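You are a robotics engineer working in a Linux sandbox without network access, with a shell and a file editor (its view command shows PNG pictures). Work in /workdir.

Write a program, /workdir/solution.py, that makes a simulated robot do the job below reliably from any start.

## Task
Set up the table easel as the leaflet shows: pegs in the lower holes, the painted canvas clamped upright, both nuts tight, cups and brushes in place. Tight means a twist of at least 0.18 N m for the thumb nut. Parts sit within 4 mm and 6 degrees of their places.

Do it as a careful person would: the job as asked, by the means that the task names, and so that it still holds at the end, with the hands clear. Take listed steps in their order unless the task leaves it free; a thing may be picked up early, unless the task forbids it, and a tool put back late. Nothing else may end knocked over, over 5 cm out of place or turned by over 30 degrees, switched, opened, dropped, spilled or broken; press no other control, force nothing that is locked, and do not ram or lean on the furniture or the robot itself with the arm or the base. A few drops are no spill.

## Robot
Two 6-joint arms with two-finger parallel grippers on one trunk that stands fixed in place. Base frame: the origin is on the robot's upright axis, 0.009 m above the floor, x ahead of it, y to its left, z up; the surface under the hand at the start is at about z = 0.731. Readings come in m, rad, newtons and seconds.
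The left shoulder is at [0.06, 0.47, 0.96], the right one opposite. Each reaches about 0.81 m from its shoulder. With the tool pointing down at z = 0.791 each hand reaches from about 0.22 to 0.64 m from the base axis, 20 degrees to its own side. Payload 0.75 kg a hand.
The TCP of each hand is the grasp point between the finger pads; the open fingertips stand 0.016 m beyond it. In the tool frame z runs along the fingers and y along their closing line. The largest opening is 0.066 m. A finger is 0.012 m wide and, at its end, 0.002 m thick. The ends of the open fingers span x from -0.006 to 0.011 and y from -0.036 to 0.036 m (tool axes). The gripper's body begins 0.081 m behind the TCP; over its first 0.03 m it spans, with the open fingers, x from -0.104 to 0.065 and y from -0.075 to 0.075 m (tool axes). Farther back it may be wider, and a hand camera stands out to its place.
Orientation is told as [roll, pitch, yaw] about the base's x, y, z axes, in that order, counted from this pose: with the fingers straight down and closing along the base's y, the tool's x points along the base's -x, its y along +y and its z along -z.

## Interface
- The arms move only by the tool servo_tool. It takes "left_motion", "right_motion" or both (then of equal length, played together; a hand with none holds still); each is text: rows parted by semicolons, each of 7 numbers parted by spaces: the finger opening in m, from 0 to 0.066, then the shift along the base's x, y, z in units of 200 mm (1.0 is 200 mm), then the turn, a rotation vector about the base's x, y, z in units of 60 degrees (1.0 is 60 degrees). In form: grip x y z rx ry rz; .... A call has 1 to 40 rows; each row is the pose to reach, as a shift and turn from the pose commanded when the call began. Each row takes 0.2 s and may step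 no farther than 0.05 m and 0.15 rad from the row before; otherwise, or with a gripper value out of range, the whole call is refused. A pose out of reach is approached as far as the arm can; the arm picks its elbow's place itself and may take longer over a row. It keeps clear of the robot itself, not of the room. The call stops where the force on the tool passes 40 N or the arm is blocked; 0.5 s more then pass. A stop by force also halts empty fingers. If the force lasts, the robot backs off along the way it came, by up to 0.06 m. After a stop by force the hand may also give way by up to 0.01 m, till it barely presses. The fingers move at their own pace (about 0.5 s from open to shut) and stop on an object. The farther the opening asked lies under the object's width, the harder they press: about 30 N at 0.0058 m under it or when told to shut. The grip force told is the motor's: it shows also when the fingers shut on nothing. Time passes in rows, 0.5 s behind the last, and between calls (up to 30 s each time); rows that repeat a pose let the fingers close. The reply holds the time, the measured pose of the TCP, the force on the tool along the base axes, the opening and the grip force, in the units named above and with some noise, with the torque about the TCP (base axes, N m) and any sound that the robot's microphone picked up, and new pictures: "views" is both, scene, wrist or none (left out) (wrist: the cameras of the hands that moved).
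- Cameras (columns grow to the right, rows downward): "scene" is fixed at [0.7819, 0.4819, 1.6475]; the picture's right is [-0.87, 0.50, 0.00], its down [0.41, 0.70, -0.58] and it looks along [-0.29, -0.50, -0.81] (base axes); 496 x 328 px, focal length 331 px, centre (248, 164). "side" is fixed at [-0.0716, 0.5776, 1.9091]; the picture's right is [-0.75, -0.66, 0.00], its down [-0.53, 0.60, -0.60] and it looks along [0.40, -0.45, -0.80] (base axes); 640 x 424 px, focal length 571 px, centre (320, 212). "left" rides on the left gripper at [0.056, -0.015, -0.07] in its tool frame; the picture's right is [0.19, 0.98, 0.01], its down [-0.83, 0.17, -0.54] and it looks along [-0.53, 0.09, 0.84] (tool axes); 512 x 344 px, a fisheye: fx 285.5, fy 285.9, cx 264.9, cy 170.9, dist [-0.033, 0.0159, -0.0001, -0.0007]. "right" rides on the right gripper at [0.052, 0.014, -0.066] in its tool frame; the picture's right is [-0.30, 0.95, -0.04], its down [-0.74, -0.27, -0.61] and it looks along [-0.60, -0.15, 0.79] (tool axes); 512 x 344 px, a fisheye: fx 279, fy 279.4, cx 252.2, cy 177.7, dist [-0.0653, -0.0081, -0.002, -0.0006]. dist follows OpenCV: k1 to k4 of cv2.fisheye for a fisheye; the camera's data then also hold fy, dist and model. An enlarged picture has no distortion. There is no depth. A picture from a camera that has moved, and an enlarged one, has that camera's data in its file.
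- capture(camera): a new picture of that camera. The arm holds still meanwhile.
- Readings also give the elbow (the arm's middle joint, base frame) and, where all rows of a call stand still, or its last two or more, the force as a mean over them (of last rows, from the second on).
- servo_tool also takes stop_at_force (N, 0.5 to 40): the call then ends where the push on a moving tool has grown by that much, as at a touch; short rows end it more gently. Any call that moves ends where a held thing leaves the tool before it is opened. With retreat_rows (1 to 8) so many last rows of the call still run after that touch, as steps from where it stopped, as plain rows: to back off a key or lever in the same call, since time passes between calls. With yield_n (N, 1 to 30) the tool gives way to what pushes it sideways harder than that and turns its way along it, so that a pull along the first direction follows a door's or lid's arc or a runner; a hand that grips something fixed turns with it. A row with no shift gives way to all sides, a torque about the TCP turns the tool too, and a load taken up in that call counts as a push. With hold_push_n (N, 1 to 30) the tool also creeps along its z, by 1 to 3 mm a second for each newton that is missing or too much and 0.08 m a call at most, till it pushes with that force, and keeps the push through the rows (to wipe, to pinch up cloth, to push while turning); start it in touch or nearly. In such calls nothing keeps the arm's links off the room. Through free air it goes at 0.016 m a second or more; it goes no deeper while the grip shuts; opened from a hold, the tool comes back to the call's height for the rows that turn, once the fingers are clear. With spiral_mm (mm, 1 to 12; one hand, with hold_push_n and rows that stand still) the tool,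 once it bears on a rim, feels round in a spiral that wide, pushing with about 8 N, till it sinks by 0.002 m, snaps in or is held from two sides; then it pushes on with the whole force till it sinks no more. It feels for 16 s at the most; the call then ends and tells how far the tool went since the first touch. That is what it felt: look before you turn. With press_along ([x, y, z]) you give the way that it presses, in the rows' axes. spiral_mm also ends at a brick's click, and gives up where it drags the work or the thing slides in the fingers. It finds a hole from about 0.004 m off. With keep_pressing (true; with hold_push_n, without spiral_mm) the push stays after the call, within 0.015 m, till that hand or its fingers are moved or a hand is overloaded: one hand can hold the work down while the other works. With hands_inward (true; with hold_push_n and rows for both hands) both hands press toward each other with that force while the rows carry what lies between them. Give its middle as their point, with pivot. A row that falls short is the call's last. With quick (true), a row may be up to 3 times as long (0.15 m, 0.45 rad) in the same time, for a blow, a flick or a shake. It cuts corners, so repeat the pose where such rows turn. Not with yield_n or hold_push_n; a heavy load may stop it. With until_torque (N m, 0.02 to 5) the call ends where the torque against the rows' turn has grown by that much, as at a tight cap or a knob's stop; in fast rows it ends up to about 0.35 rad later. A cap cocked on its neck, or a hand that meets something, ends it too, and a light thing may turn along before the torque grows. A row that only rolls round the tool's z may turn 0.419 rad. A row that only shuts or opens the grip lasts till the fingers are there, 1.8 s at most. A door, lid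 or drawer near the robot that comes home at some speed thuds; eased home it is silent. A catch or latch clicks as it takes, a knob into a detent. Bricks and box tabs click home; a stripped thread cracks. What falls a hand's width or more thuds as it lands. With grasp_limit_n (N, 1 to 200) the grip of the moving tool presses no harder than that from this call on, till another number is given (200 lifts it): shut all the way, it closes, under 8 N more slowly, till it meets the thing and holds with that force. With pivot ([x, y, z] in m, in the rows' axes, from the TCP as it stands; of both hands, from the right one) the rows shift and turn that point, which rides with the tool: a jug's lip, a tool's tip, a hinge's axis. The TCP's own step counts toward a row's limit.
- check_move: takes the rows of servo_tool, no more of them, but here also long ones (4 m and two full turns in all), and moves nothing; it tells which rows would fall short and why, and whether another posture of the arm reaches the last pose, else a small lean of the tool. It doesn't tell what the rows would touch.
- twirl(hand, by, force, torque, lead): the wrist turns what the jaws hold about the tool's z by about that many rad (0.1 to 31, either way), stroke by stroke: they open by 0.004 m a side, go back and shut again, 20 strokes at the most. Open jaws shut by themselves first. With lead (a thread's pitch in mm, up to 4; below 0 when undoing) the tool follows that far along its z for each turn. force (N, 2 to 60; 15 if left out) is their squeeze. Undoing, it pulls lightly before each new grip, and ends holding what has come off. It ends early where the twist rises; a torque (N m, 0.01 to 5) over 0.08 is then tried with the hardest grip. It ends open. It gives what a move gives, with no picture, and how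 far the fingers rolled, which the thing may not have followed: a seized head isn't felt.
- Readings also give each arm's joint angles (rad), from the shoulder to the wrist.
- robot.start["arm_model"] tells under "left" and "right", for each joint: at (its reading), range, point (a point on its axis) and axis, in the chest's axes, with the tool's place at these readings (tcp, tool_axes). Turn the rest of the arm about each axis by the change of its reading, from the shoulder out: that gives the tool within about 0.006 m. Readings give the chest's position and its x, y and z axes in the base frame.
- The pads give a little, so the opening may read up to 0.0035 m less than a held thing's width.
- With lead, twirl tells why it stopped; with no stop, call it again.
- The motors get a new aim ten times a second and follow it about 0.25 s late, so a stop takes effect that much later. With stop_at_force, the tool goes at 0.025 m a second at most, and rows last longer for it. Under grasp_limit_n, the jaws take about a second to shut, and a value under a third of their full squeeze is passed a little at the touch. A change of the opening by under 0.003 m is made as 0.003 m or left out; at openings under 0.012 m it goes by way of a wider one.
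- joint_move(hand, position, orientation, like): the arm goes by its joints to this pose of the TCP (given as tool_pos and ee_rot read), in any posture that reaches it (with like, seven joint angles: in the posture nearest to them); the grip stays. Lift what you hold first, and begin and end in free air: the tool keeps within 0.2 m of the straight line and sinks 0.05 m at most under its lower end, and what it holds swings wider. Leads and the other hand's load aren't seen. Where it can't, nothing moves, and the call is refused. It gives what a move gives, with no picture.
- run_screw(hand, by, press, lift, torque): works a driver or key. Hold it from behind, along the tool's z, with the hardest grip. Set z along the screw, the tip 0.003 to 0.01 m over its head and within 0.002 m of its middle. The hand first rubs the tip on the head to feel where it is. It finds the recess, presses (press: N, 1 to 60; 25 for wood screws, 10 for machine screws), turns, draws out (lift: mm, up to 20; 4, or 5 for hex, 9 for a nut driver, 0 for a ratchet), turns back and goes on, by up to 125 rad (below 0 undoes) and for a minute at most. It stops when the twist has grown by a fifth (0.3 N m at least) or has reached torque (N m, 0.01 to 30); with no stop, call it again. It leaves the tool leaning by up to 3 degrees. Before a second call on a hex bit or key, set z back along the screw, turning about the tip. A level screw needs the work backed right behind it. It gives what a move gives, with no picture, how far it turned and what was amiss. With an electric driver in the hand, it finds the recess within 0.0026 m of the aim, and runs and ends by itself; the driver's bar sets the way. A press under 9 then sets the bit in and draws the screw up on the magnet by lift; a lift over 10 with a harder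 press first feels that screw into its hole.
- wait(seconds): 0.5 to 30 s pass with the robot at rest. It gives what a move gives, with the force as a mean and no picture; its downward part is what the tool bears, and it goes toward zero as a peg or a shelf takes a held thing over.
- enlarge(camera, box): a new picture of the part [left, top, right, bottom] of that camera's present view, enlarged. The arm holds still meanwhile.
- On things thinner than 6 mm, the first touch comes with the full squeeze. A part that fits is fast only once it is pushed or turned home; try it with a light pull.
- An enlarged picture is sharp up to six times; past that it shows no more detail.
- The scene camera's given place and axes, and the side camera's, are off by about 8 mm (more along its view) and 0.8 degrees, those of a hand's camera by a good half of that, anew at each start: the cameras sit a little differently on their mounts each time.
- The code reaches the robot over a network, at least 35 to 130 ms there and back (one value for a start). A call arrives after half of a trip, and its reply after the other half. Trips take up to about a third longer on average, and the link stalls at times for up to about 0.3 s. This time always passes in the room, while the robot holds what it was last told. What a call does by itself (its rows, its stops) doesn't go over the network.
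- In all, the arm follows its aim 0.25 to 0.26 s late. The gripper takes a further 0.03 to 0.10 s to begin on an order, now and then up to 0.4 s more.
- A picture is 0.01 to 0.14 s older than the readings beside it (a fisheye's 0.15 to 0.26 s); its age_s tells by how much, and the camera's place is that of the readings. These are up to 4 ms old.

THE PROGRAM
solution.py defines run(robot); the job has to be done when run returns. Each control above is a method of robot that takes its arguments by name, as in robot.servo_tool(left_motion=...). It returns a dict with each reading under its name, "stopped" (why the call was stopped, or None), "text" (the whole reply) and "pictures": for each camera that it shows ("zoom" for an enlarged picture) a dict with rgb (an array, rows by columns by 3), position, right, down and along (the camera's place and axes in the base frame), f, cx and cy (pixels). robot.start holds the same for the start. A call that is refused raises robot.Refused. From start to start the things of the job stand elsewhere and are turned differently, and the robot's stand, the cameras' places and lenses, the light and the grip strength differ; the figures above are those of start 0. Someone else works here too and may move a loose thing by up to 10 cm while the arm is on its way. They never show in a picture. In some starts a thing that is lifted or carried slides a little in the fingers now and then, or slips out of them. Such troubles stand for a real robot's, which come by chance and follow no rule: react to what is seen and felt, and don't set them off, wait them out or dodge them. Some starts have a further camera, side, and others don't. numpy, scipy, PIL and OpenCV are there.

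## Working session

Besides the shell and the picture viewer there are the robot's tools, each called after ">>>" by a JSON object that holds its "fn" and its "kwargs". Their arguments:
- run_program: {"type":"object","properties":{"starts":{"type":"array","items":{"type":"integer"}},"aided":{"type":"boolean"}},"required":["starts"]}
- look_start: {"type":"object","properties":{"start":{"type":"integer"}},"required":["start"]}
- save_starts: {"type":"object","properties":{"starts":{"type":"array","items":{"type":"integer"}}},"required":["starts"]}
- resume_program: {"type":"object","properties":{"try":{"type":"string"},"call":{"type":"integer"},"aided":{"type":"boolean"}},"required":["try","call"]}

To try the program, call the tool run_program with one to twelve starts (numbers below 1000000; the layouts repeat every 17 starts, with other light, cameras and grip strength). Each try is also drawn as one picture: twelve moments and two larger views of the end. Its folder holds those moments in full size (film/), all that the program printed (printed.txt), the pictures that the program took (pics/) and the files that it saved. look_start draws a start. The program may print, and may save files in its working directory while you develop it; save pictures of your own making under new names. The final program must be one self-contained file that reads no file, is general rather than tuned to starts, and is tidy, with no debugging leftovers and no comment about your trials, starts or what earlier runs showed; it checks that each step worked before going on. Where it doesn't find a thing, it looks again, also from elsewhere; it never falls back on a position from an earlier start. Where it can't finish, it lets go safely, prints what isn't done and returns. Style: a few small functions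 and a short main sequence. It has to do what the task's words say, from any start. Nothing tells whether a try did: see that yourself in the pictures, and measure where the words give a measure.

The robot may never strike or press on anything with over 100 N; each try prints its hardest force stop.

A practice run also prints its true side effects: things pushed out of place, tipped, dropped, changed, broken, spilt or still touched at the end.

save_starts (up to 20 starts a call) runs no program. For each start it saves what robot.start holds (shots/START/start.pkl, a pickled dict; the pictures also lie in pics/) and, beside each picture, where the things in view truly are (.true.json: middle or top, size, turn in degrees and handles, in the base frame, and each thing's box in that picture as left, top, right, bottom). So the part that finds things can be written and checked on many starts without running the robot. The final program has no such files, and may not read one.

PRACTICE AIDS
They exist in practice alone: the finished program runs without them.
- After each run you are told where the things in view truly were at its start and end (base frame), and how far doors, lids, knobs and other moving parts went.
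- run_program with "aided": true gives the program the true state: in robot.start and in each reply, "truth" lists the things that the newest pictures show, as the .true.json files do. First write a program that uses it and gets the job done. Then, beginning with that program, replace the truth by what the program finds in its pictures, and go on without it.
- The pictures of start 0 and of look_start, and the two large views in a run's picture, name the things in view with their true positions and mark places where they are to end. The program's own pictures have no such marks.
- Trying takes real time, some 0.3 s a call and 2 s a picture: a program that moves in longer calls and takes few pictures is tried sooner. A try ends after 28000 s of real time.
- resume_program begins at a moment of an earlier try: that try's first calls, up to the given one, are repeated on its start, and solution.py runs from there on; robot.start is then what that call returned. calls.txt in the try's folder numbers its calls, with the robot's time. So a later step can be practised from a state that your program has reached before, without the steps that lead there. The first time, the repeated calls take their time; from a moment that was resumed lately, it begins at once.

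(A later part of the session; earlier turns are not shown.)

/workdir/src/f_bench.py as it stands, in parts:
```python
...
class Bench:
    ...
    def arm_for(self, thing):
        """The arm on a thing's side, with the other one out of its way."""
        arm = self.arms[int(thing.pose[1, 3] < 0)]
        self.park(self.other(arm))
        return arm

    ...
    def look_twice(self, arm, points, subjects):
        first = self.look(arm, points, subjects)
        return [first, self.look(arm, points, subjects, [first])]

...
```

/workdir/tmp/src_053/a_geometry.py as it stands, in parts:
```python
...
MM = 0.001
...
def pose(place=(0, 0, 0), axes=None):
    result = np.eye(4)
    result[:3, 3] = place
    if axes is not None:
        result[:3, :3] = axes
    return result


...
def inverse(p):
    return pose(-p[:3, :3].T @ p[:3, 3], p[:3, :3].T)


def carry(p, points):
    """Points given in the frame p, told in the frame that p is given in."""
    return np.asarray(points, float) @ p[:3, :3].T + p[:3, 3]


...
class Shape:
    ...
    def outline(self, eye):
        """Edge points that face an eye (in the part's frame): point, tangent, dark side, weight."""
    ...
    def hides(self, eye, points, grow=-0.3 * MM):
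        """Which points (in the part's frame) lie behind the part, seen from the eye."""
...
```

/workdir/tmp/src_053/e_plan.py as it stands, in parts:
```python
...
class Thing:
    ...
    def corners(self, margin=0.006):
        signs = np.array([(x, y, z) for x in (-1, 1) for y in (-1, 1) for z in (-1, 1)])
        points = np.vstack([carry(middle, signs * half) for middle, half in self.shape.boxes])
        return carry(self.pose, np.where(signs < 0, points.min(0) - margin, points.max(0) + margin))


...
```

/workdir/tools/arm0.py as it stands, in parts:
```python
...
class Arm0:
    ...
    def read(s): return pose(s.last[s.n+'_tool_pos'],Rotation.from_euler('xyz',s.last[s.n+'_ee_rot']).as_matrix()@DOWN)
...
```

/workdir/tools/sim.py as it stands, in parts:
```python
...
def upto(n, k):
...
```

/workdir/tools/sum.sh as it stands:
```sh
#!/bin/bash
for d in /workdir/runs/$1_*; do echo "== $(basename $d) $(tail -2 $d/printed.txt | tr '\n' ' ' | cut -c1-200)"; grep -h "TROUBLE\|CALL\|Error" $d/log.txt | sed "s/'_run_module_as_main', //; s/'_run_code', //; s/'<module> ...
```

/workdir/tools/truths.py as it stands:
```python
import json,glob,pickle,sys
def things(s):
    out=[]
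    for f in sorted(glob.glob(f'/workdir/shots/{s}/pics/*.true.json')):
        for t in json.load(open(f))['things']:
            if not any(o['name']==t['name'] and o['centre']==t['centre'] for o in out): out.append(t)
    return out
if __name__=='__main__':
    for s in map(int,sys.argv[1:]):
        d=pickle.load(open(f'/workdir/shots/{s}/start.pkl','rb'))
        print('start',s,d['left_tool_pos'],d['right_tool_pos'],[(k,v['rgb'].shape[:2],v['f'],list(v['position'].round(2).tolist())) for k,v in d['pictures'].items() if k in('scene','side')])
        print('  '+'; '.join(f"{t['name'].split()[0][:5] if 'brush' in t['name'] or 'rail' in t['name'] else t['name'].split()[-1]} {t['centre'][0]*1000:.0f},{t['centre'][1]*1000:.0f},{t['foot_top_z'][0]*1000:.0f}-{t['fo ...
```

```bash
cd /workdir; tools/sum.sh 059 150 12; for d in runs/059*; do echo $d; grep -a "PEGS after \(head\|blue\)" $d/log.txt | cut -c11-140; grep -a "PEGS end" $d/log.txt | cut -c9-420; done
```

```text
== 059_start69 Stopped: the peg does not sit right. Not done: putting that right. fitted 16 [1800 t3235 cpu390] MB 691 
  TROUBLE [212 t414 cpu118] (the upright sticks,) [put_in, set_down, run]
  TROUBLE [261 t489 cpu122] (the upright is not where it should be,) [put_in, fetch, take, update]
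  TROUBLE [272 t508 cpu123] (the upright is not where it should be,) [put_in, fetch, take, update]
  TROUBLE [283 t532 cpu126] (the upright is not where it should be,) [put_in, fetch, take, update]
  TROUBLE [531 t948 cpu157] (the ledge is not where it should be,) [put_in, fetch, take, update]
  TROUBLE [543 t966 cpu161] (the ledge has gone,) [put_in, fetch, locate]
CALL 1107 servo_tool [stopped in row 4 (right hand): the held thing left the tool; the commanded pose is now the measured one]
  TROUBLE [1107 t2013 cpu291] (the right arm did not get through,) [put_in, set_down, line_up, go]
  TROUBLE [1496 t2778 cpu363] (the cup does not sit right,) [put_in, confirm]
  TROUBLE [1799 t3232 cpu389] (the peg does not sit right,) [go_over, confirm]
== 059_start73 Stopped: the peg has not stayed in its place. Not done: putting that right. fitted 15 [1756 t3147 cpu494] MB 671 
  TROUBLE [176 t366 cpu108] (the upright sticks,) [put_in, set_down, run]
CALL 296 servo_tool [stopped in row 4 (left hand): the held thing left the tool; the commanded pose is now the measured one]
  TROUBLE [297 t546 cpu120] (the cross rail has slipped from the fingers,) [put_in, fetch, take, check_hold]
  TROUBLE [608 t1040 cpu215] (the peg sticks,) [put_in, set_down, run]
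  TROUBLE [658 t1123 cpu225] (the ledge is not where it should be,) [put_in, fetch, take, update]
  TROUBLE [670 t1142 cpu229] (the ledge has gone,) [put_in, fetch, locate]
CALL 1506 servo_tool [stopped in row 7 (right hand): the held thing left the tool; the commanded pose is now the measured one]
  TROUBLE [1506 t2745 cpu432] (the right arm did not get through,) [put_in, set_down, line_up, go]
  TROUBLE [1674 t3020 cpu483] (the blue brush is not where it should be,) [put_in, fetch, take, update]
  TROUBLE [1754 t3142 cpu494] (the peg has not stayed in its place,) [go_over, confirm, misplacement]
== 059_start74 Stopped: the peg does not sit right. Not done: putting that right. fitted 16 [1537 t2734 cpu304] MB 885 
  TROUBLE [490 t869 cpu164] (the ledge has gone,) [put_in, fetch, locate]
CALL 1131 servo_tool [stopped in row 12 (left hand): the held thing left the tool; the commanded pose is now the measured one]
  TROUBLE [1536 t2730 cpu304] (the peg does not sit right,) [go_over, confirm]
== 059_start75 Stopped: the canvas does not sit right. Not done: putting that right. fitted 16 [1506 t2735 cpu317] MB 659 
  TROUBLE [179 t368 cpu103] (the upright sticks,) [put_in, set_down, run]
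  TROUBLE [1505 t2732 cpu317] (the canvas does not sit right,) [go_over, confirm]
== 059_start77 Stopped: the peg has not stayed in its place. Not done: putting that right. fitted 15 [1469 t2706 cpu292] MB 618 
  TROUBLE [1468 t2702 cpu292] (the peg has not stayed in its place,) [go_over, confirm, misplacement]
== 059_start79 Stopped: the peg has not stayed in its place. Not done: putting that right. fitted 15 [1683 t2925 cpu313] MB 635 
  TROUBLE [215 t429 cpu121] (the upright is not where it should be,) [put_in, fetch, take, update]
  TROUBLE [420 t726 cpu136] (the peg sticks,) [put_in, set_down, run]
  TROUBLE [1363 t2434 cpu276] (the cup sticks,) [put_in, set_down, run]
  TROUBLE [1682 t2921 cpu313] (the peg has not stayed in its place,) [go_over, confirm, misplacement]
== 059_start80 Stopped: the peg does not sit right. Not done: putting that right. fitted 16 [1591 t2849 cpu347] MB 712 
  TROUBLE [1157 t2165 cpu259] (the cup does not sit right,) [put_in, confirm]
  TROUBLE [1422 t2532 cpu276] (the yellow brush sticks,) [put_in, set_down, run]
  TROUBLE [1589 t2842 cpu347] (the peg does not sit right,) [go_over, confirm]
== 059_start82 fitted 16 [1427 t2517 cpu229] MB 812 
runs/059_start69
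 head rail peg [-60,-9,58]/84 peg [60,-8,58]/84 led [-1,-9,75]/7 can [0,-12,130]/11 cla [-1,-5,183]/13 [867 t1558 cpu279]
 blue brush peg [-60,-9,58]/84 peg [59,-9,58]/84 led [-1,-10,75]/6 can [1,-15,129]/13 cla [0,-5,183]/13 [1759 t3161 cpu379]
 blu [126,42,53]/0 cro [-1,1,43]/10 cup [-122,-31,-2]/0 cup [-122,38,10]/0 bas [0,4,8]/0 upr [-60,0,119]/10 upr [59,0,119]/10 gre [126,-2,40]/0 hea [-1,3,219]/10 can [1,-15,129]/13 led [-1,-10,75]/6 peg [-60,-9,58]/84 peg [59,-9,58]/84 nut [-60,1,233]/10 cla [0,-5,183]/13 yel [126,-46,27]/0 [1801 t3235 cpu390]
runs/059_start73
 head rail peg [-60,-8,58]/84 peg [60,-9,58]/84 led [1,-9,76]/10 can [0,-12,129]/10 cla [1,-5,183]/11 [956 t1612 cpu323]
 blue brush led [-1,-10,75]/6 can [1,-15,129]/13 cla [1,-6,183]/13 [1727 t3100 cpu487]
 blu [126,42,52]/0 cro [1,1,43]/10 cup [-123,-30,-2]/0 cup [-121,40,10]/0 bas [0,4,8]/0 upr [-59,1,118]/10 upr [60,0,118]/10 gre [126,-3,39]/0 hea [1,1,218]/10 can [1,-15,129]/13 led [-1,-10,75]/6 nut [-60,2,233]/10 nut [60,1,233]/10 cla [1,-6,183]/13 yel [126,-47,26]/0 [1760 t3147 cpu494]
runs/059_start74
 head rail led [0,-9,76]/7 can [1,-13,130]/12 cla [0,-5,184]/14 [752 t1283 cpu234]
 blue brush peg [-60,-9,58]/84 peg [60,-9,58]/84 led [1,-10,76]/6 can [2,-15,129]/13 cla [0,-5,183]/13 [1490 t2656 cpu295]
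 blu [127,43,53]/0 cro [0,0,44]/10 cup [-121,38,11]/0 cup [-121,-30,-1]/0 bas [0,4,9]/0 upr [-59,0,119]/10 upr [60,1,119]/10 gre [126,-2,40]/0 hea [1,2,220]/10 can [2,-15,129]/13 led [1,-10,76]/6 peg [-60,-9,58]/84 peg [60,-9,58]/84 nut [60,1,233]/10 cla [0,-5,183]/13 yel [126,-46,27]/0 [1538 t2734 cpu304]
runs/059_start75
 head rail peg [-60,-9,58]/84 peg [60,-8,58]/84 led [1,-10,75]/7 can [0,-14,130]/11 cla [1,-6,183]/12 [781 t1310 cpu192]
 blue brush peg [-60,-8,58]/84 peg [60,-8,58]/84 led [0,-10,75]/6 can [0,-16,129]/13 cla [1,-6,183]/13 [1463 t2668 cpu311]
 blu [127,42,53]/0 cro [1,1,43]/10 cup [-121,-30,-2]/0 cup [-121,39,10]/0 bas [0,4,8]/0 upr [-59,1,119]/10 upr [61,0,119]/10 gre [126,-2,40]/0 hea [-1,1,219]/10 can [0,-16,129]/13 led [0,-10,75]/6 peg [-60,-8,58]/84 peg [60,-8,58]/84 nut [60,1,233]/10 cla [1,-6,183]/13 yel [126,-47,27]/0 [1507 t2735 cpu317]
runs/059_start77
 head rail peg [-60,-9,58]/84 peg [60,-9,58]/84 led [0,-9,76]/7 can [0,-12,130]/10 cla [0,-4,183]/11 [707 t1210 cpu173]
 blue brush peg [-60,-9,58]/84 peg [59,-8,58]/84 led [-1,-10,75]/6 can [-1,-15,129]/13 cla [0,-5,183]/13 [1387 t2562 cpu273]
 blu [126,43,53]/0 cro [-1,0,43]/10 cup [-122,38,10]/0 cup [-122,-30,-2]/0 bas [0,4,8]/0 upr [-60,0,119]/10 upr [59,1,119]/10 gre [125,-2,40]/0 hea [0,1,219]/10 can [-1,-15,129]/13 led [-1,-10,75]/6 peg [-60,-9,58]/84 peg [59,-8,58]/84 nut [-60,1,233]/10 cla [0,-5,183]/13 yel [126,-46,27]/0 [1470 t2706 cpu292]
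runs/059_start79
 head rail peg [-60,-8,58]/84 peg [61,-8,58]/84 led [1,-9,75]/7 can [2,-13,129]/11 cla [0,-5,183]/11 [787 t1307 cpu179]
 blue brush peg [-59,-8,58]/83 peg [60,-9,58]/83 led [0,-9,76]/7 can [2,-13,129]/11 cla [0,-5,183]/11 [1566 t2737 cpu293]
 blu [126,41,52]/0 cro [0,1,43]/10 cup [-122,-30,-2]/0 cup [-121,40,10]/0 bas [0,4,8]/0 upr [-59,1,118]/11 upr [60,1,118]/11 gre [126,-2,39]/0 hea [0,1,218]/11 can [1,-12,129]/11 led [0,-9,76]/10 peg [-59,-8,58]/83 peg [60,-9,58]/83 nut [-59,2,232]/11 cla [0,-5,183]/11 yel [126,-48,26]/0 [1684 t2925 cpu313]
runs/059_start80
 head rail peg [-61,-9,58]/84 peg [60,-9,58]/84 led [0,-9,76]/9 can [0,-12,129]/10 cla [-2,-5,183]/13 [777 t1343 cpu228]
 blue brush peg [-59,-8,58]/84 peg [59,-8,58]/84 led [-1,-10,75]/7 can [1,-14,128]/12 cla [-1,-5,183]/12 [1562 t2805 cpu341]
 blu [125,41,52]/1 cro [0,0,43]/10 cup [-122,-30,-2]/0 cup [-122,39,10]/0 bas [0,4,8]/0 upr [-60,1,118]/10 upr [59,1,118]/10 gre [125,-2,39]/0 hea [0,3,219]/10 can [1,-14,128]/12 led [-1,-10,75]/7 peg [-59,-8,58]/84 peg [59,-8,58]/84 nut [-60,2,232]/10 cla [-1,-5,183]/12 yel [126,-47,26]/0 [1592 t2849 cpu347]
runs/059_start82
 head rail led [0,-10,75]/7 can [-2,-14,129]/11 cla [-1,-5,183]/11 [703 t1171 cpu159]
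 blue brush peg [-60,-9,58]/84 led [0,-10,75]/6 can [0,-16,129]/13 cla [-1,-5,183]/13 [1339 t2366 cpu208]
 blu [127,43,53]/0 cro [-1,0,43]/10 cup [-122,39,10]/0 cup [-121,-30,-2]/0 bas [0,4,8]/0 upr [-60,0,119]/10 upr [60,0,119]/10 gre [127,-2,40]/0 hea [0,1,219]/10 can [0,-16,129]/13 led [0,-10,75]/6 peg [61,-9,58]/84 nut [-60,0,233]/10 nut [60,1,233]/10 cla [-1,-5,183]/13 yel [126,-47,27]/0 [1431 t2517 cpu229]
```

```bash
cd /workdir; for d in runs/059*; do echo $d; sed -n '/PEGS after blue/,$p' $d/log.txt | grep -a "misplacement\|MISPL\|touch" | cut -c1-100 | sed 's/misplacement//; s/moved//' | tr -s ' ' | awk '/MISPL/{print; next}{printf "%s ", $1" "$2" "$(NF-2)" "$(NF-1)}'; echo; done
```

```text
runs/059_start69
78 peg 0.5 10 79 peg 0.71 27  MISPLACED peg [-1.6 1.1 5.8] tilt 3.0
80 peg 0.62 13 81 peg 0.76 28  MISPLACED peg [ 0.8 -0.3 5.6] tilt 1.4

runs/059_start73
75 peg 0.45 10 76 peg 0.24 10 77 peg 0.48 12 TROUBLE [1754 ['_run_code', '<module>', 
runs/059_start74
66 peg 0.6 12 67 peg 0.76 30  MISPLACED peg [-2.4 0.1 3.9] tilt 1.8
68 peg 0.62 31 69 peg 0.51 12 70 peg 0.6 32  MISPLACED peg [-14.4 -2.8 1.4] tilt 4.6

runs/059_start75
57 peg 0.58 16 58 peg 0.6 12  MISPLACED peg [-0.1 -1.2 0.7] tilt 0.3
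59 canvas 0.82 83  MISPLACED canvas [-0.7 -0.1 6. ] tilt 0.9
60 canvas 0.91 81  MISPLACED canvas [-0.6 0.2 6.2] tilt 1.6
61 canvas 0.9 139  MISPLACED canvas [-1.3 -1.6 -6. ] tilt 1.6

runs/059_start77
54 peg 0.48 8 55 peg 0.56 10 56 peg 0.72 21  MISPLACED peg [-2.5 -1.7 -0.2] tilt 1.3
57 canvas 0.9 179  MISPLACED canvas [ 1.1 -1.1 0. ] tilt 1.9
58 canvas 0.93 101  MISPLACED canvas [ 0.5 -1. 0. ] tilt 2.6
59 ledge 0.78 220  MISPLACED ledge [-0.5 0.8 -1.4] tilt 3.5
60 clamp 0.79 300  MISPLACED clamp [ 0.6 1.1 -2.4] tilt 2.6
61 peg 0.56 14 62 peg 0.41 9 64 peg 0.36 6 TROUBLE [1468 ['_run_code', '<module>', 
runs/059_start79
60 peg 0.33 4 62 peg 0.61 18  MISPLACED peg [13. -4.5 -4.7] tilt 2.6
63 peg 0.57 14 64 peg 0.55 12 65 peg 0.76 25  MISPLACED peg [ 0.9 -0.4 1.8] tilt 2.3
66 canvas 0.87 230  MISPLACED canvas [ 2.7 0.9 -0. ] tilt 1.0
touch right [1623 t2829 67 canvas 0.95 157  MISPLACED canvas [ 0.9 3.9 -0. ] tilt 0.7
68 canvas 0.93 161  MISPLACED canvas [ 1.5 3.8 -0. ] tilt 0.5
69 ledge 0.9 247  MISPLACED ledge [-0.7 1.7 -0.8] tilt 0.3
70 clamp 0.79 303  MISPLACED clamp [-0.5 1.5 1.2] tilt 0.8
71 peg 0.57 43 72 peg 0.52 11 73 peg 0.4 8 TROUBLE [1682 ['_run_code', '<module>', 
runs/059_start80
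63 peg 0.5 8 64 peg 0.58 15  MISPLACED peg [ 1.8 -6.4 1.4] tilt 4.7
65 peg 0.69 32  MISPLACED peg [-11.2 -6.9 -11.3] tilt 10.3

runs/059_start82
53 peg 0.54 24 54 peg 0.38 5 55 peg 0.76 25  MISPLACED peg [ 0.6 -0.9 0.4] tilt 1.4
56 clamp 0.67 107  MISPLACED clamp [ 1.4 -0.1 4.7] tilt 1.1
57 clamp 0.74 104  MISPLACED clamp [ 0. 1.4 -0.3] tilt 0.9
58 ledge 0.9 139  MISPLACED ledge [-0.2 0.5 -2.1] tilt 3.1
59 canvas 0.92 89  MISPLACED canvas [ 1.4 -1.7 0.1] tilt 2.2
60 canvas 0.86 55  MISPLACED canvas [ 1.3 -1.6 0.1] tilt 2.3
61 peg 0.4 36 62 peg 0.43 12 63 peg 0.56 10  MISPLACED peg [-0.1 -2. 1.4] tilt 1.5
```

```bash
cd /workdir; cat > tmp/p5.py <<'EOF'
exec(open('/workdir/tools/sim.py').read())
def count(b,t,eye):
    e=carry(inverse(t.pose),eye); p=t.shape.outline(e)[0]; p=carry(t.pose,p[~t.shape.hides(e,p)])
    for o in b.things:
        if o is not t: p=p[~o.shape.hides(carry(inverse(o.pose),eye),carry(inverse(o.pose),p),1.5*MM)]
    return len(p)
for n in range(17):
    b,part,seat=upto(n,15); part.holder,part.local=b.base,seat.local; out=[]
    for t in b.things:
        if t.name=='peg':
            a=b.arm_for(t); V=b.look_twice(a,np.vstack([t.corners(.018),carry(t.pose,t.shape.spots)]),[t])
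            out+=[f'{count(b,t,v.pose[:3,3])}{(carry(inverse(t.pose),v.pose[:3,3])*100).round().astype(int).tolist()}' for v in V]
    print(n,*out,flush=True)
EOF
python tmp/p5.py; sed -n '/STATE n10/,/STEP 11/p' runs/059_start74/log.txt | cut -c1-170
```

```text
0 21[-1, 5, 21] 0[8, 19, 3] 0[-22, 10, 5] 22[-2, 5, 19]
1 25[4, 5, 19] 0[-1, 24, 11] 26[-8, 5, 19] 0[8, 20, 3]
2 12[-2, 8, 22] 0[1, 24, 11] 24[7, 6, 17] 0[-8, 21, 3]
3 25[2, 5, 19] 0[-16, 19, 3] 0[12, 21, 2] 26[9, 5, 18]
4 17[1, 6, 22] 0[-14, 21, 3] 20[-9, 6, 16] 19[0, 5, 19]
5 0[-14, 18, 3] 7[1, 13, 22] 0[16, 16, 3] 18[-6, 7, 18]
6 0[17, 15, 3] 0[-3, 17, -14] 0[-13, 21, 3] 29[-11, 2, 16]
7 0[8, 18, 3] 22[7, 7, 19] 0[-16, 15, 3] 6[0, 12, 19]
8 10[-1, 8, 19] 0[-13, 12, 6] 0[15, 21, 3] 25[-7, 6, 23]
9 12[-2, 8, 19] 0[-16, 8, -2] 0[9, 19, 3] 26[3, 4, 20]
10 0[-16, 15, 3] 16[-2, 6, 19] 0[11, 21, 3] 19[0, 5, 20]
11 0[-14, 18, 3] 8[0, 12, 21] 0[15, 17, 3] 18[5, 8, 22]
12 0[13, 22, 0] 27[13, 4, 22] 0[-9, 18, 3] 22[-17, 4, 9]
13 0[8, 18, 3] 25[7, 5, 20] 0[-12, 21, 4] 26[-2, 5, 19]
14 0[-11, 15, 3] 20[-12, 5, 14] 12[-17, 8, 15] 0[6, 18, -10]
15 18[-1, 6, 22] 0[-13, 22, 1] 0[13, 21, 6] 27[-1, 4, 20]
16 18[1, 6, 22] 0[-13, 21, 3] 0[15, 20, 4] 26[3, 5, 19]
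STATE n10 call 1006 time 1784.6
  touch right [-0.36  0.55  0.76] [-1.3 -0.9 -1.3] [-1.1  0.3  0.5] [1013 t1800 cpu259]
    46 come nut moved [-2.8  1.5 -1.1  1.2 -0.4 -7.2] sup 0.88 78 0.94
  helper [ 1.1 -0.9 -1.3] [3.  2.3 1.1]
    stroke 1 left 120 (120.0, 6) 0.12  120 [-0.2  1.7 -3. ] T 0.02 F [2. 3. 0.] 0.0259 [1029 t1825 cpu259]
PEGS stroke 1 0.12 peg [59,-9,58]/84 led [0,-10,76]/5 can [2,-15,130]/13 cla [1,-6,184]/13 [1034 t1826 cpu259]
    stroke 7 left 120 (120.0, 6) 0.12  120 [-0.1  0.  -1.8] T 0.06 F [5. 6. 1.] 0.0256 [1057 t1896 cpu260]
PEGS stroke 9 0.12 peg [60,-9,58]/84 led [0,-9,76]/6 can [1,-14,129]/13 cla [1,-5,183]/13 [1070 t1922 cpu260]
    stroke 13 left 120 (120.0, 6) 0.12  120 [-0.2 -1.6 -1.7] T 0.04 F [4. 5. 1.] 0.0256 [1085 t1971 cpu260]
PEGS stroke 17 0.12 peg [-60,-8,59]/84 peg [59,-9,58]/84 led [0,-9,76]/6 can [1,-14,129]/13 cla [-1,-5,184]/13 [1106 t2023 cpu260]
    stroke 18 left 120 (120.0, 6) 0.12 STOP 117 [-0.7 -1.7 -1.2] T -0.11 F [-1. -0.  1.] 0.0256 [1109 t2036 cpu260]
    stroke 19 left 120 (78.0, 2) 0.12 STOP 45 [-0.6  0.2 -0.7] T -0.05 F [-1. -1. -0.] 0.0259 [1114 t2043 cpu260]
    stroke 20 left 120 (78.0, 2) 0.5  76 [-0.6 -0.3 -0.5] T 0.34 F [3. 4. 1.] 0.0256 [1119 t2053 cpu260]
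    stroke 21 left 120 (78.0, 2) 0.5  77 [-2.  -1.8 -0.5] T 0.18 F [1. 4. 1.] 0.0252 [1123 t2064 cpu260]
    stroke 22 left 120 (78.0, 2) 0.27  78 [-5.7 -6.5 -0.4] T 0.1 F [-1.  1.  1.] 0.0212 [1127 t2075 cpu260]
CALL 1131 servo_tool ['stopped in row 12 (left hand): the held thing left the tool; the commanded pose is now the measured one']
    stroke 23 left 120 (78.0, 2) 0.27 STOP 63 [-6.  -5.4  6.6] T -0.01 F [-2. -3.  1.] 0.0 [1131 t2083 cpu260]
  helper [ 1.8 -1.9 -1.4] [-1.4  0.8 -0.1]
    47 find_base base moved [-0.9  0.6  0.  -0.   0.  -0.3] sup 0.34 235 0.3
    47 find_base base moved [ 0.2 -0.   0.   0.  -0.  -0.3] sup 0.86 278 0.87
    register [0.2 0.6 0.3]~[1.  1.1] [0. 0. 0.]~[1.9 1.9]
    48 misplacement nut moved [-9.9  7.3 -1.  -1.1 -0.4  0.5] sup 0.91 158 0.94
  MISPLACED nut [-2.4  1.9 -6.2] tilt 0.7
PEGS after nut peg [-60,-9,58]/84 peg [60,-9,59]/84 led [1,-10,76]/6 can [2,-15,129]/13 cla [0,-5,183]/13 [1149 t2108 cpu262]
STATE s11 call 1149 time 2107.8
STEP 11 cup [1149 t2108 cpu262]
```

```bash
cd /workdir; ls; wc -l src/*.py; df -h . | tail -1; cat src/j_main.py src/hh_touch.py src/i_nuts.py
```

```text
pics
runs
shots
solution.py
src
start0
tmp
tools
   258 src/a_geometry.py
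   108 src/b_parts.py
   250 src/c_arm.py
   242 src/d_vision.py
   166 src/e_plan.py
   231 src/ee_grips.py
   304 src/f_bench.py
   187 src/g_search.py
   326 src/h_skills.py
    68 src/hh_touch.py
    93 src/i_nuts.py
    69 src/j_main.py
  2302 total
/dev/vda        252G   11G   71G  14% /


# ---------------------------------------------------------------- the job

def loose_part(bench, seat):
    """A part for the seat: the one in hand, else the nearest. One that was lost or never seen is searched for."""
    if seat.name in bench.last_seen or all(thing.fitted for thing in bench.things if thing.name == seat.name):
        look_for(bench, seat)
    return min((thing for thing in bench.things if thing.name == seat.name and not thing.fitted),
               key=lambda part: part.failures - 9 * bool(part.holder) + norm(part.pose[:3, 3] - seat.pose[:3, 3]))


def put_in(bench, part, seat):
    try:
        if part.holder is bench.base and seat.bears(part):
            arm = bench.arm_for(part)
        else:
            arm, at = fetch(bench, part, seat)
            set_down(bench, arm, part, seat, at)
        confirm(bench, arm, part, seat)
        if part.name == "nut":
            tighten(bench, part, seat)
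        part.fitted = True
    except Trouble:
        part.failures += 1
        raise


def install(bench, seat, tries=14):
    """Get a part into its seat and see that it is there."""
    for _ in range(tries - 1):
        try:
            return put_in(bench, loose_part(bench, seat), seat)
        except Trouble:
            recover(bench)
    return put_in(bench, loose_part(bench, seat), seat)


def go_over(bench):
    """See that the parts that only rest in their places are still there."""
    for part in sorted(bench.things, key=lambda part: part.pose[1, 3]):
        if part.fitted and part.name == "canvas":
            centre_canvas(bench, part)
        if part.fitted and part.name in ("peg", "ledge", "canvas", "clamp"):
            confirm(bench, bench.arm_for(part), part, part.seat)


def withdraw(bench):
    """Lay down what the hands still hold, and take them out of the way."""
    for arm in bench.arms:
        with contextlib.suppress(Trouble, arm.robot.Refused):
            for part in bench.loads(arm):
                lay_down(bench, arm, part)
            bench.park(arm)


def run(robot):
    bench = Bench(robot)
    steps = leaflet_steps(bench.base)
    try:
        bench.survey()
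        take_stock(bench, [seat.name for seat in steps])
        while steps:
            install(bench, steps[0])
            steps.pop(0)
        go_over(bench)
    except (Trouble, robot.Refused) as trouble:
        print(f"Stopped: {trouble}. Not done: {', '.join(seat.name for seat in steps) or 'putting that right'}.")
    withdraw(bench)


# ---------------------------------------------------------------- pressing with the fingertips

def touches(bench, arm, spot, way, obstacles, count=8000):
    """The cost of bringing shut fingertips along a way to a spot, and the tool's poses before the spot and on it."""
    axes = facing(way + bench.chance.normal(size=(count, 3)) * 0.8, bench.chance.normal(size=(count, 3)))
    axes = axes[axes[:, :, 2] @ way > 0.4]
    ends = FINGERTIP @ np.swapaxes(axes, 1, 2)
    lead = np.clip(np.diff(ends @ way) / (4 * MM), -0.5, 0.5)       # toward the end of their edge that comes first
    tools = np.tile(np.eye(4), (len(axes), 1, 1))
    tools[:, :3, :3], tools[:, :3, 3] = axes, spot - ends[:, 0] * (0.5 - lead) - ends[:, 1] * (0.5 + lead)
    series = np.stack([pose(-way * 0.018) @ tools @ STAND_OFF, pose(-way * 0.018) @ tools, tools], 1)
    costs = strain(arm, series, obstacles, 0) + np.arccos(axes[:, :, 2] @ way) ** 2
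    return costs.min(), series[costs.argmin(), 1:]


def touch(bench, arm, before, on):
    """Shut the fingers and bring them to a part."""
    way = unit(on[:3, 3] - before[:3, 3])
    bench.park(bench.other(arm))
    arm.grip(0)
    bench.go(arm, arm.solve(before))
    arm.settle(shifted(before, way * 4 * MM), way, PAD, 0.8 * MM, tries=4)
    arm.slide(on, 0.003)


def draw_back(arm, before):
    arm.relax()
    arm.slide(before)
    arm.slide(before @ STAND_OFF)
    arm.opening = WIDE_OPEN / 2


@contextlib.contextmanager
def ledge_steadied(bench, arm, busy):
    """Keep a fingertip on the ledge's lip, clear of the busy spheres. A ledge that tips back works the pegs out."""
    ledge = next(thing for thing in bench.things if thing.name == "ledge")
    down, obstacles = -ledge.pose[:3, 2], bench.round_about(ledge)
    spot = min(carry(ledge.pose, LIP_ENDS), key=lambda end: norm(end - arm.shoulder))
    obstacles.spheres = busy
    cost, (before, on) = touches(bench, arm, spot, down, obstacles)
    if np.isinf(cost):
        raise Trouble("no hand can steady the ledge")
    touch(bench, arm, before, on)
    arm.bear(down * 3, spot)
    arm.slide(shifted(on, down * MM), 0.003)
    try:
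        yield
    finally:
        draw_back(arm, before)


def centre_canvas(bench, canvas):
    """The canvas may wander along the ledge as the nuts are turned. Push it back by its edge."""
    seat, beyond = canvas.seat, {}      # for each side, how much the arm gives
    for _ in range(6):
        off = misplacement(bench, bench.arm_for(canvas), canvas, seat)[0]
        if abs(off) < 1.5 * MM:
            return
        side = np.sign(off)
        beyond[side] = beyond[side] + 0.8 * abs(off) if side in beyond else 1 * MM
        spot = carry(seat.pose, (side * (CANVAS_EDGE * MM - beyond[side]), 0, 0.045))
        options = [(*touches(bench, arm, spot, -side * seat.pose[:3, 0], bench.round_about(canvas)), arm) for arm in bench.arms]
        cost, (before, on), arm = min(options, key=lambda option: option[0])
        if np.isfinite(cost):
            touch(bench, arm, before, on)
            draw_back(arm, before)


# ---------------------------------------------------------------- turning the nuts

SEATED, TIGHT, TOO_TIGHT = 0.12, 0.27, 0.5      # growth of the twist in a stroke; the grip itself may add 0.09
ROUND_NUT, OVER_NUT = 0.038, 0.03               # the fingers' opening between strokes, and the height they come from


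def best_stroke(bench, nut, home):
    """The arm, and the tool's poses in the nut's frame, for a long clockwise stroke at a small slant."""
    obstacles, options = bench.round_about(nut), []
    for arm in bench.arms:
        for grip in usable_grips(arm, "nut"):
            tools = hinge(2, -np.arange(48) * 15 * DEG) @ shifted(grip.tool, grip.tool[:3, 2] * (5, 5, 0) * MM)
            turning, rising = (np.tile(strain(arm, home @ np.stack([tools, then], 1)[:24], obstacles, grip.opening), 2)
                               for then in (np.roll(tools, -1, 0), pose(Z * OVER_NUT) @ tools))
            for first, count in np.ndindex(24, 12):
                worst = turning[first:first + count].max(initial=0.6 * rising[first + count // 2])
                options.append((10 * grip.cost + worst + 12 / (count + 0.1), arm, tools[first:first + count + 1]))
    _, arm, tools = min(options, key=lambda option: option[0])
    if len(tools) < 4:
        raise Trouble("no hand can turn the nut")
    return arm, tools


class Winder:
    """A hand that turns a nut stroke by stroke, swinging round the nut's axis."""

    def __init__(self, bench, nut, home):
        self.arm, tools = best_stroke(bench, nut, home)
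        self.tool, self.span, self.home = tools[0], 15 * (len(tools) - 1), home
        self.angle = self.entry = self.span // 30 * 15
        swept = arm_beads(self.arm, self.arm.solve(home @ tools), hand_beads(self.arm, ROUND_NUT)).reshape(-1, 4)
        self.room = swept[swept[:, 3] > 0.012] + (0, 0, 0, 0.015)

    def come(self, bench, nut):
        self.arm.opening = ROUND_NUT
        bench.go(self.arm, self.arm.solve(self.tool_at(self.entry, OVER_NUT)))
        update(bench, nut, [bench.zoom(self.arm, nut.corners(0.012))], LOOSE, tries=20, slides=[pose(-Z * THREAD)])
        self.home = self.home @ pose(np.clip(carry(inverse(self.home), nut.pose[:3, 3]), -4 * MM, 4 * MM) * (1, 1, 0))
        self.arm.slide(self.tool_at(self.entry, 4 * MM))
        self.arm.settle(self.tool_at(self.entry), -self.home[:3, 2], PAD, 0.8 * MM, tries=4)

    def tool_at(self, angle, height=0):
        return self.home @ hinge(2, -angle * DEG, Z * height) @ self.tool

    def swing(self, angle, pace, **options):
        """Tells whether the hand got to the angle."""
        angles = np.linspace(self.angle, angle, int(abs(angle - self.angle) / pace) + 2)[1:]
        before, ended = self.arm.joints, self.arm.follow(self.arm.solve(self.tool_at(angles)), 0.033, 40, **options)
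        self.angle = angle - twist_to(self.tool_at(angle), self.arm.pose)[3:] @ self.home[:3, 2] / DEG
        if ended and self.arm.opening:
            self.arm.learn(before)
        return ended

    def stroke(self, twist, length=36, pace=2):
        """Grip, turn by length in steps of pace (degrees) and open. Tells whether the twist grew by that much."""
        self.swing((self.span - length) / 2, 7)
        self.arm.grip(0, grasp_limit_n=200)
        gripped = holds(self.arm, 0.026)
        resisted = gripped and not self.swing((self.span + length) / 2, pace, until_torque=twist)
        self.arm.grip(ROUND_NUT)
        if not gripped:
            raise Trouble("the fingers missed the nut")
        return resisted

    def wind(self):
        """Run the nut down, then turn on till the fingers slip. Tells whether it is tight."""
        if not any(self.stroke(SEATED, self.span, 6) and self.stroke(SEATED) for _ in range(3600 // self.span)):
            return False
        for _ in range(2):
            self.stroke(TOO_TIGHT)
        return any(self.stroke(TIGHT) for _ in range(3))

    def leave(self):
        self.swing(self.entry, 7)
        self.arm.slide(self.tool_at(self.entry, OVER_NUT))


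def tighten(bench, nut, seat):
    winder = Winder(bench, nut, seat.pose @ pose(-Z * THREAD))
    helper = bench.other(winder.arm)
    with ledge_steadied(bench, helper, winder.room):
        winder.come(bench, nut)
        try:
            tight = winder.wind()
        finally:
            winder.leave()
    bench.park(helper)
    bench.find_base(winder.arm)
    nut.pose = winder.home if tight else nut.pose
    if abs(misplacement(bench, winder.arm, nut, seat)[2] + THREAD) > 2.5 * MM or not tight:
        raise Trouble("the nut is not tight")
```

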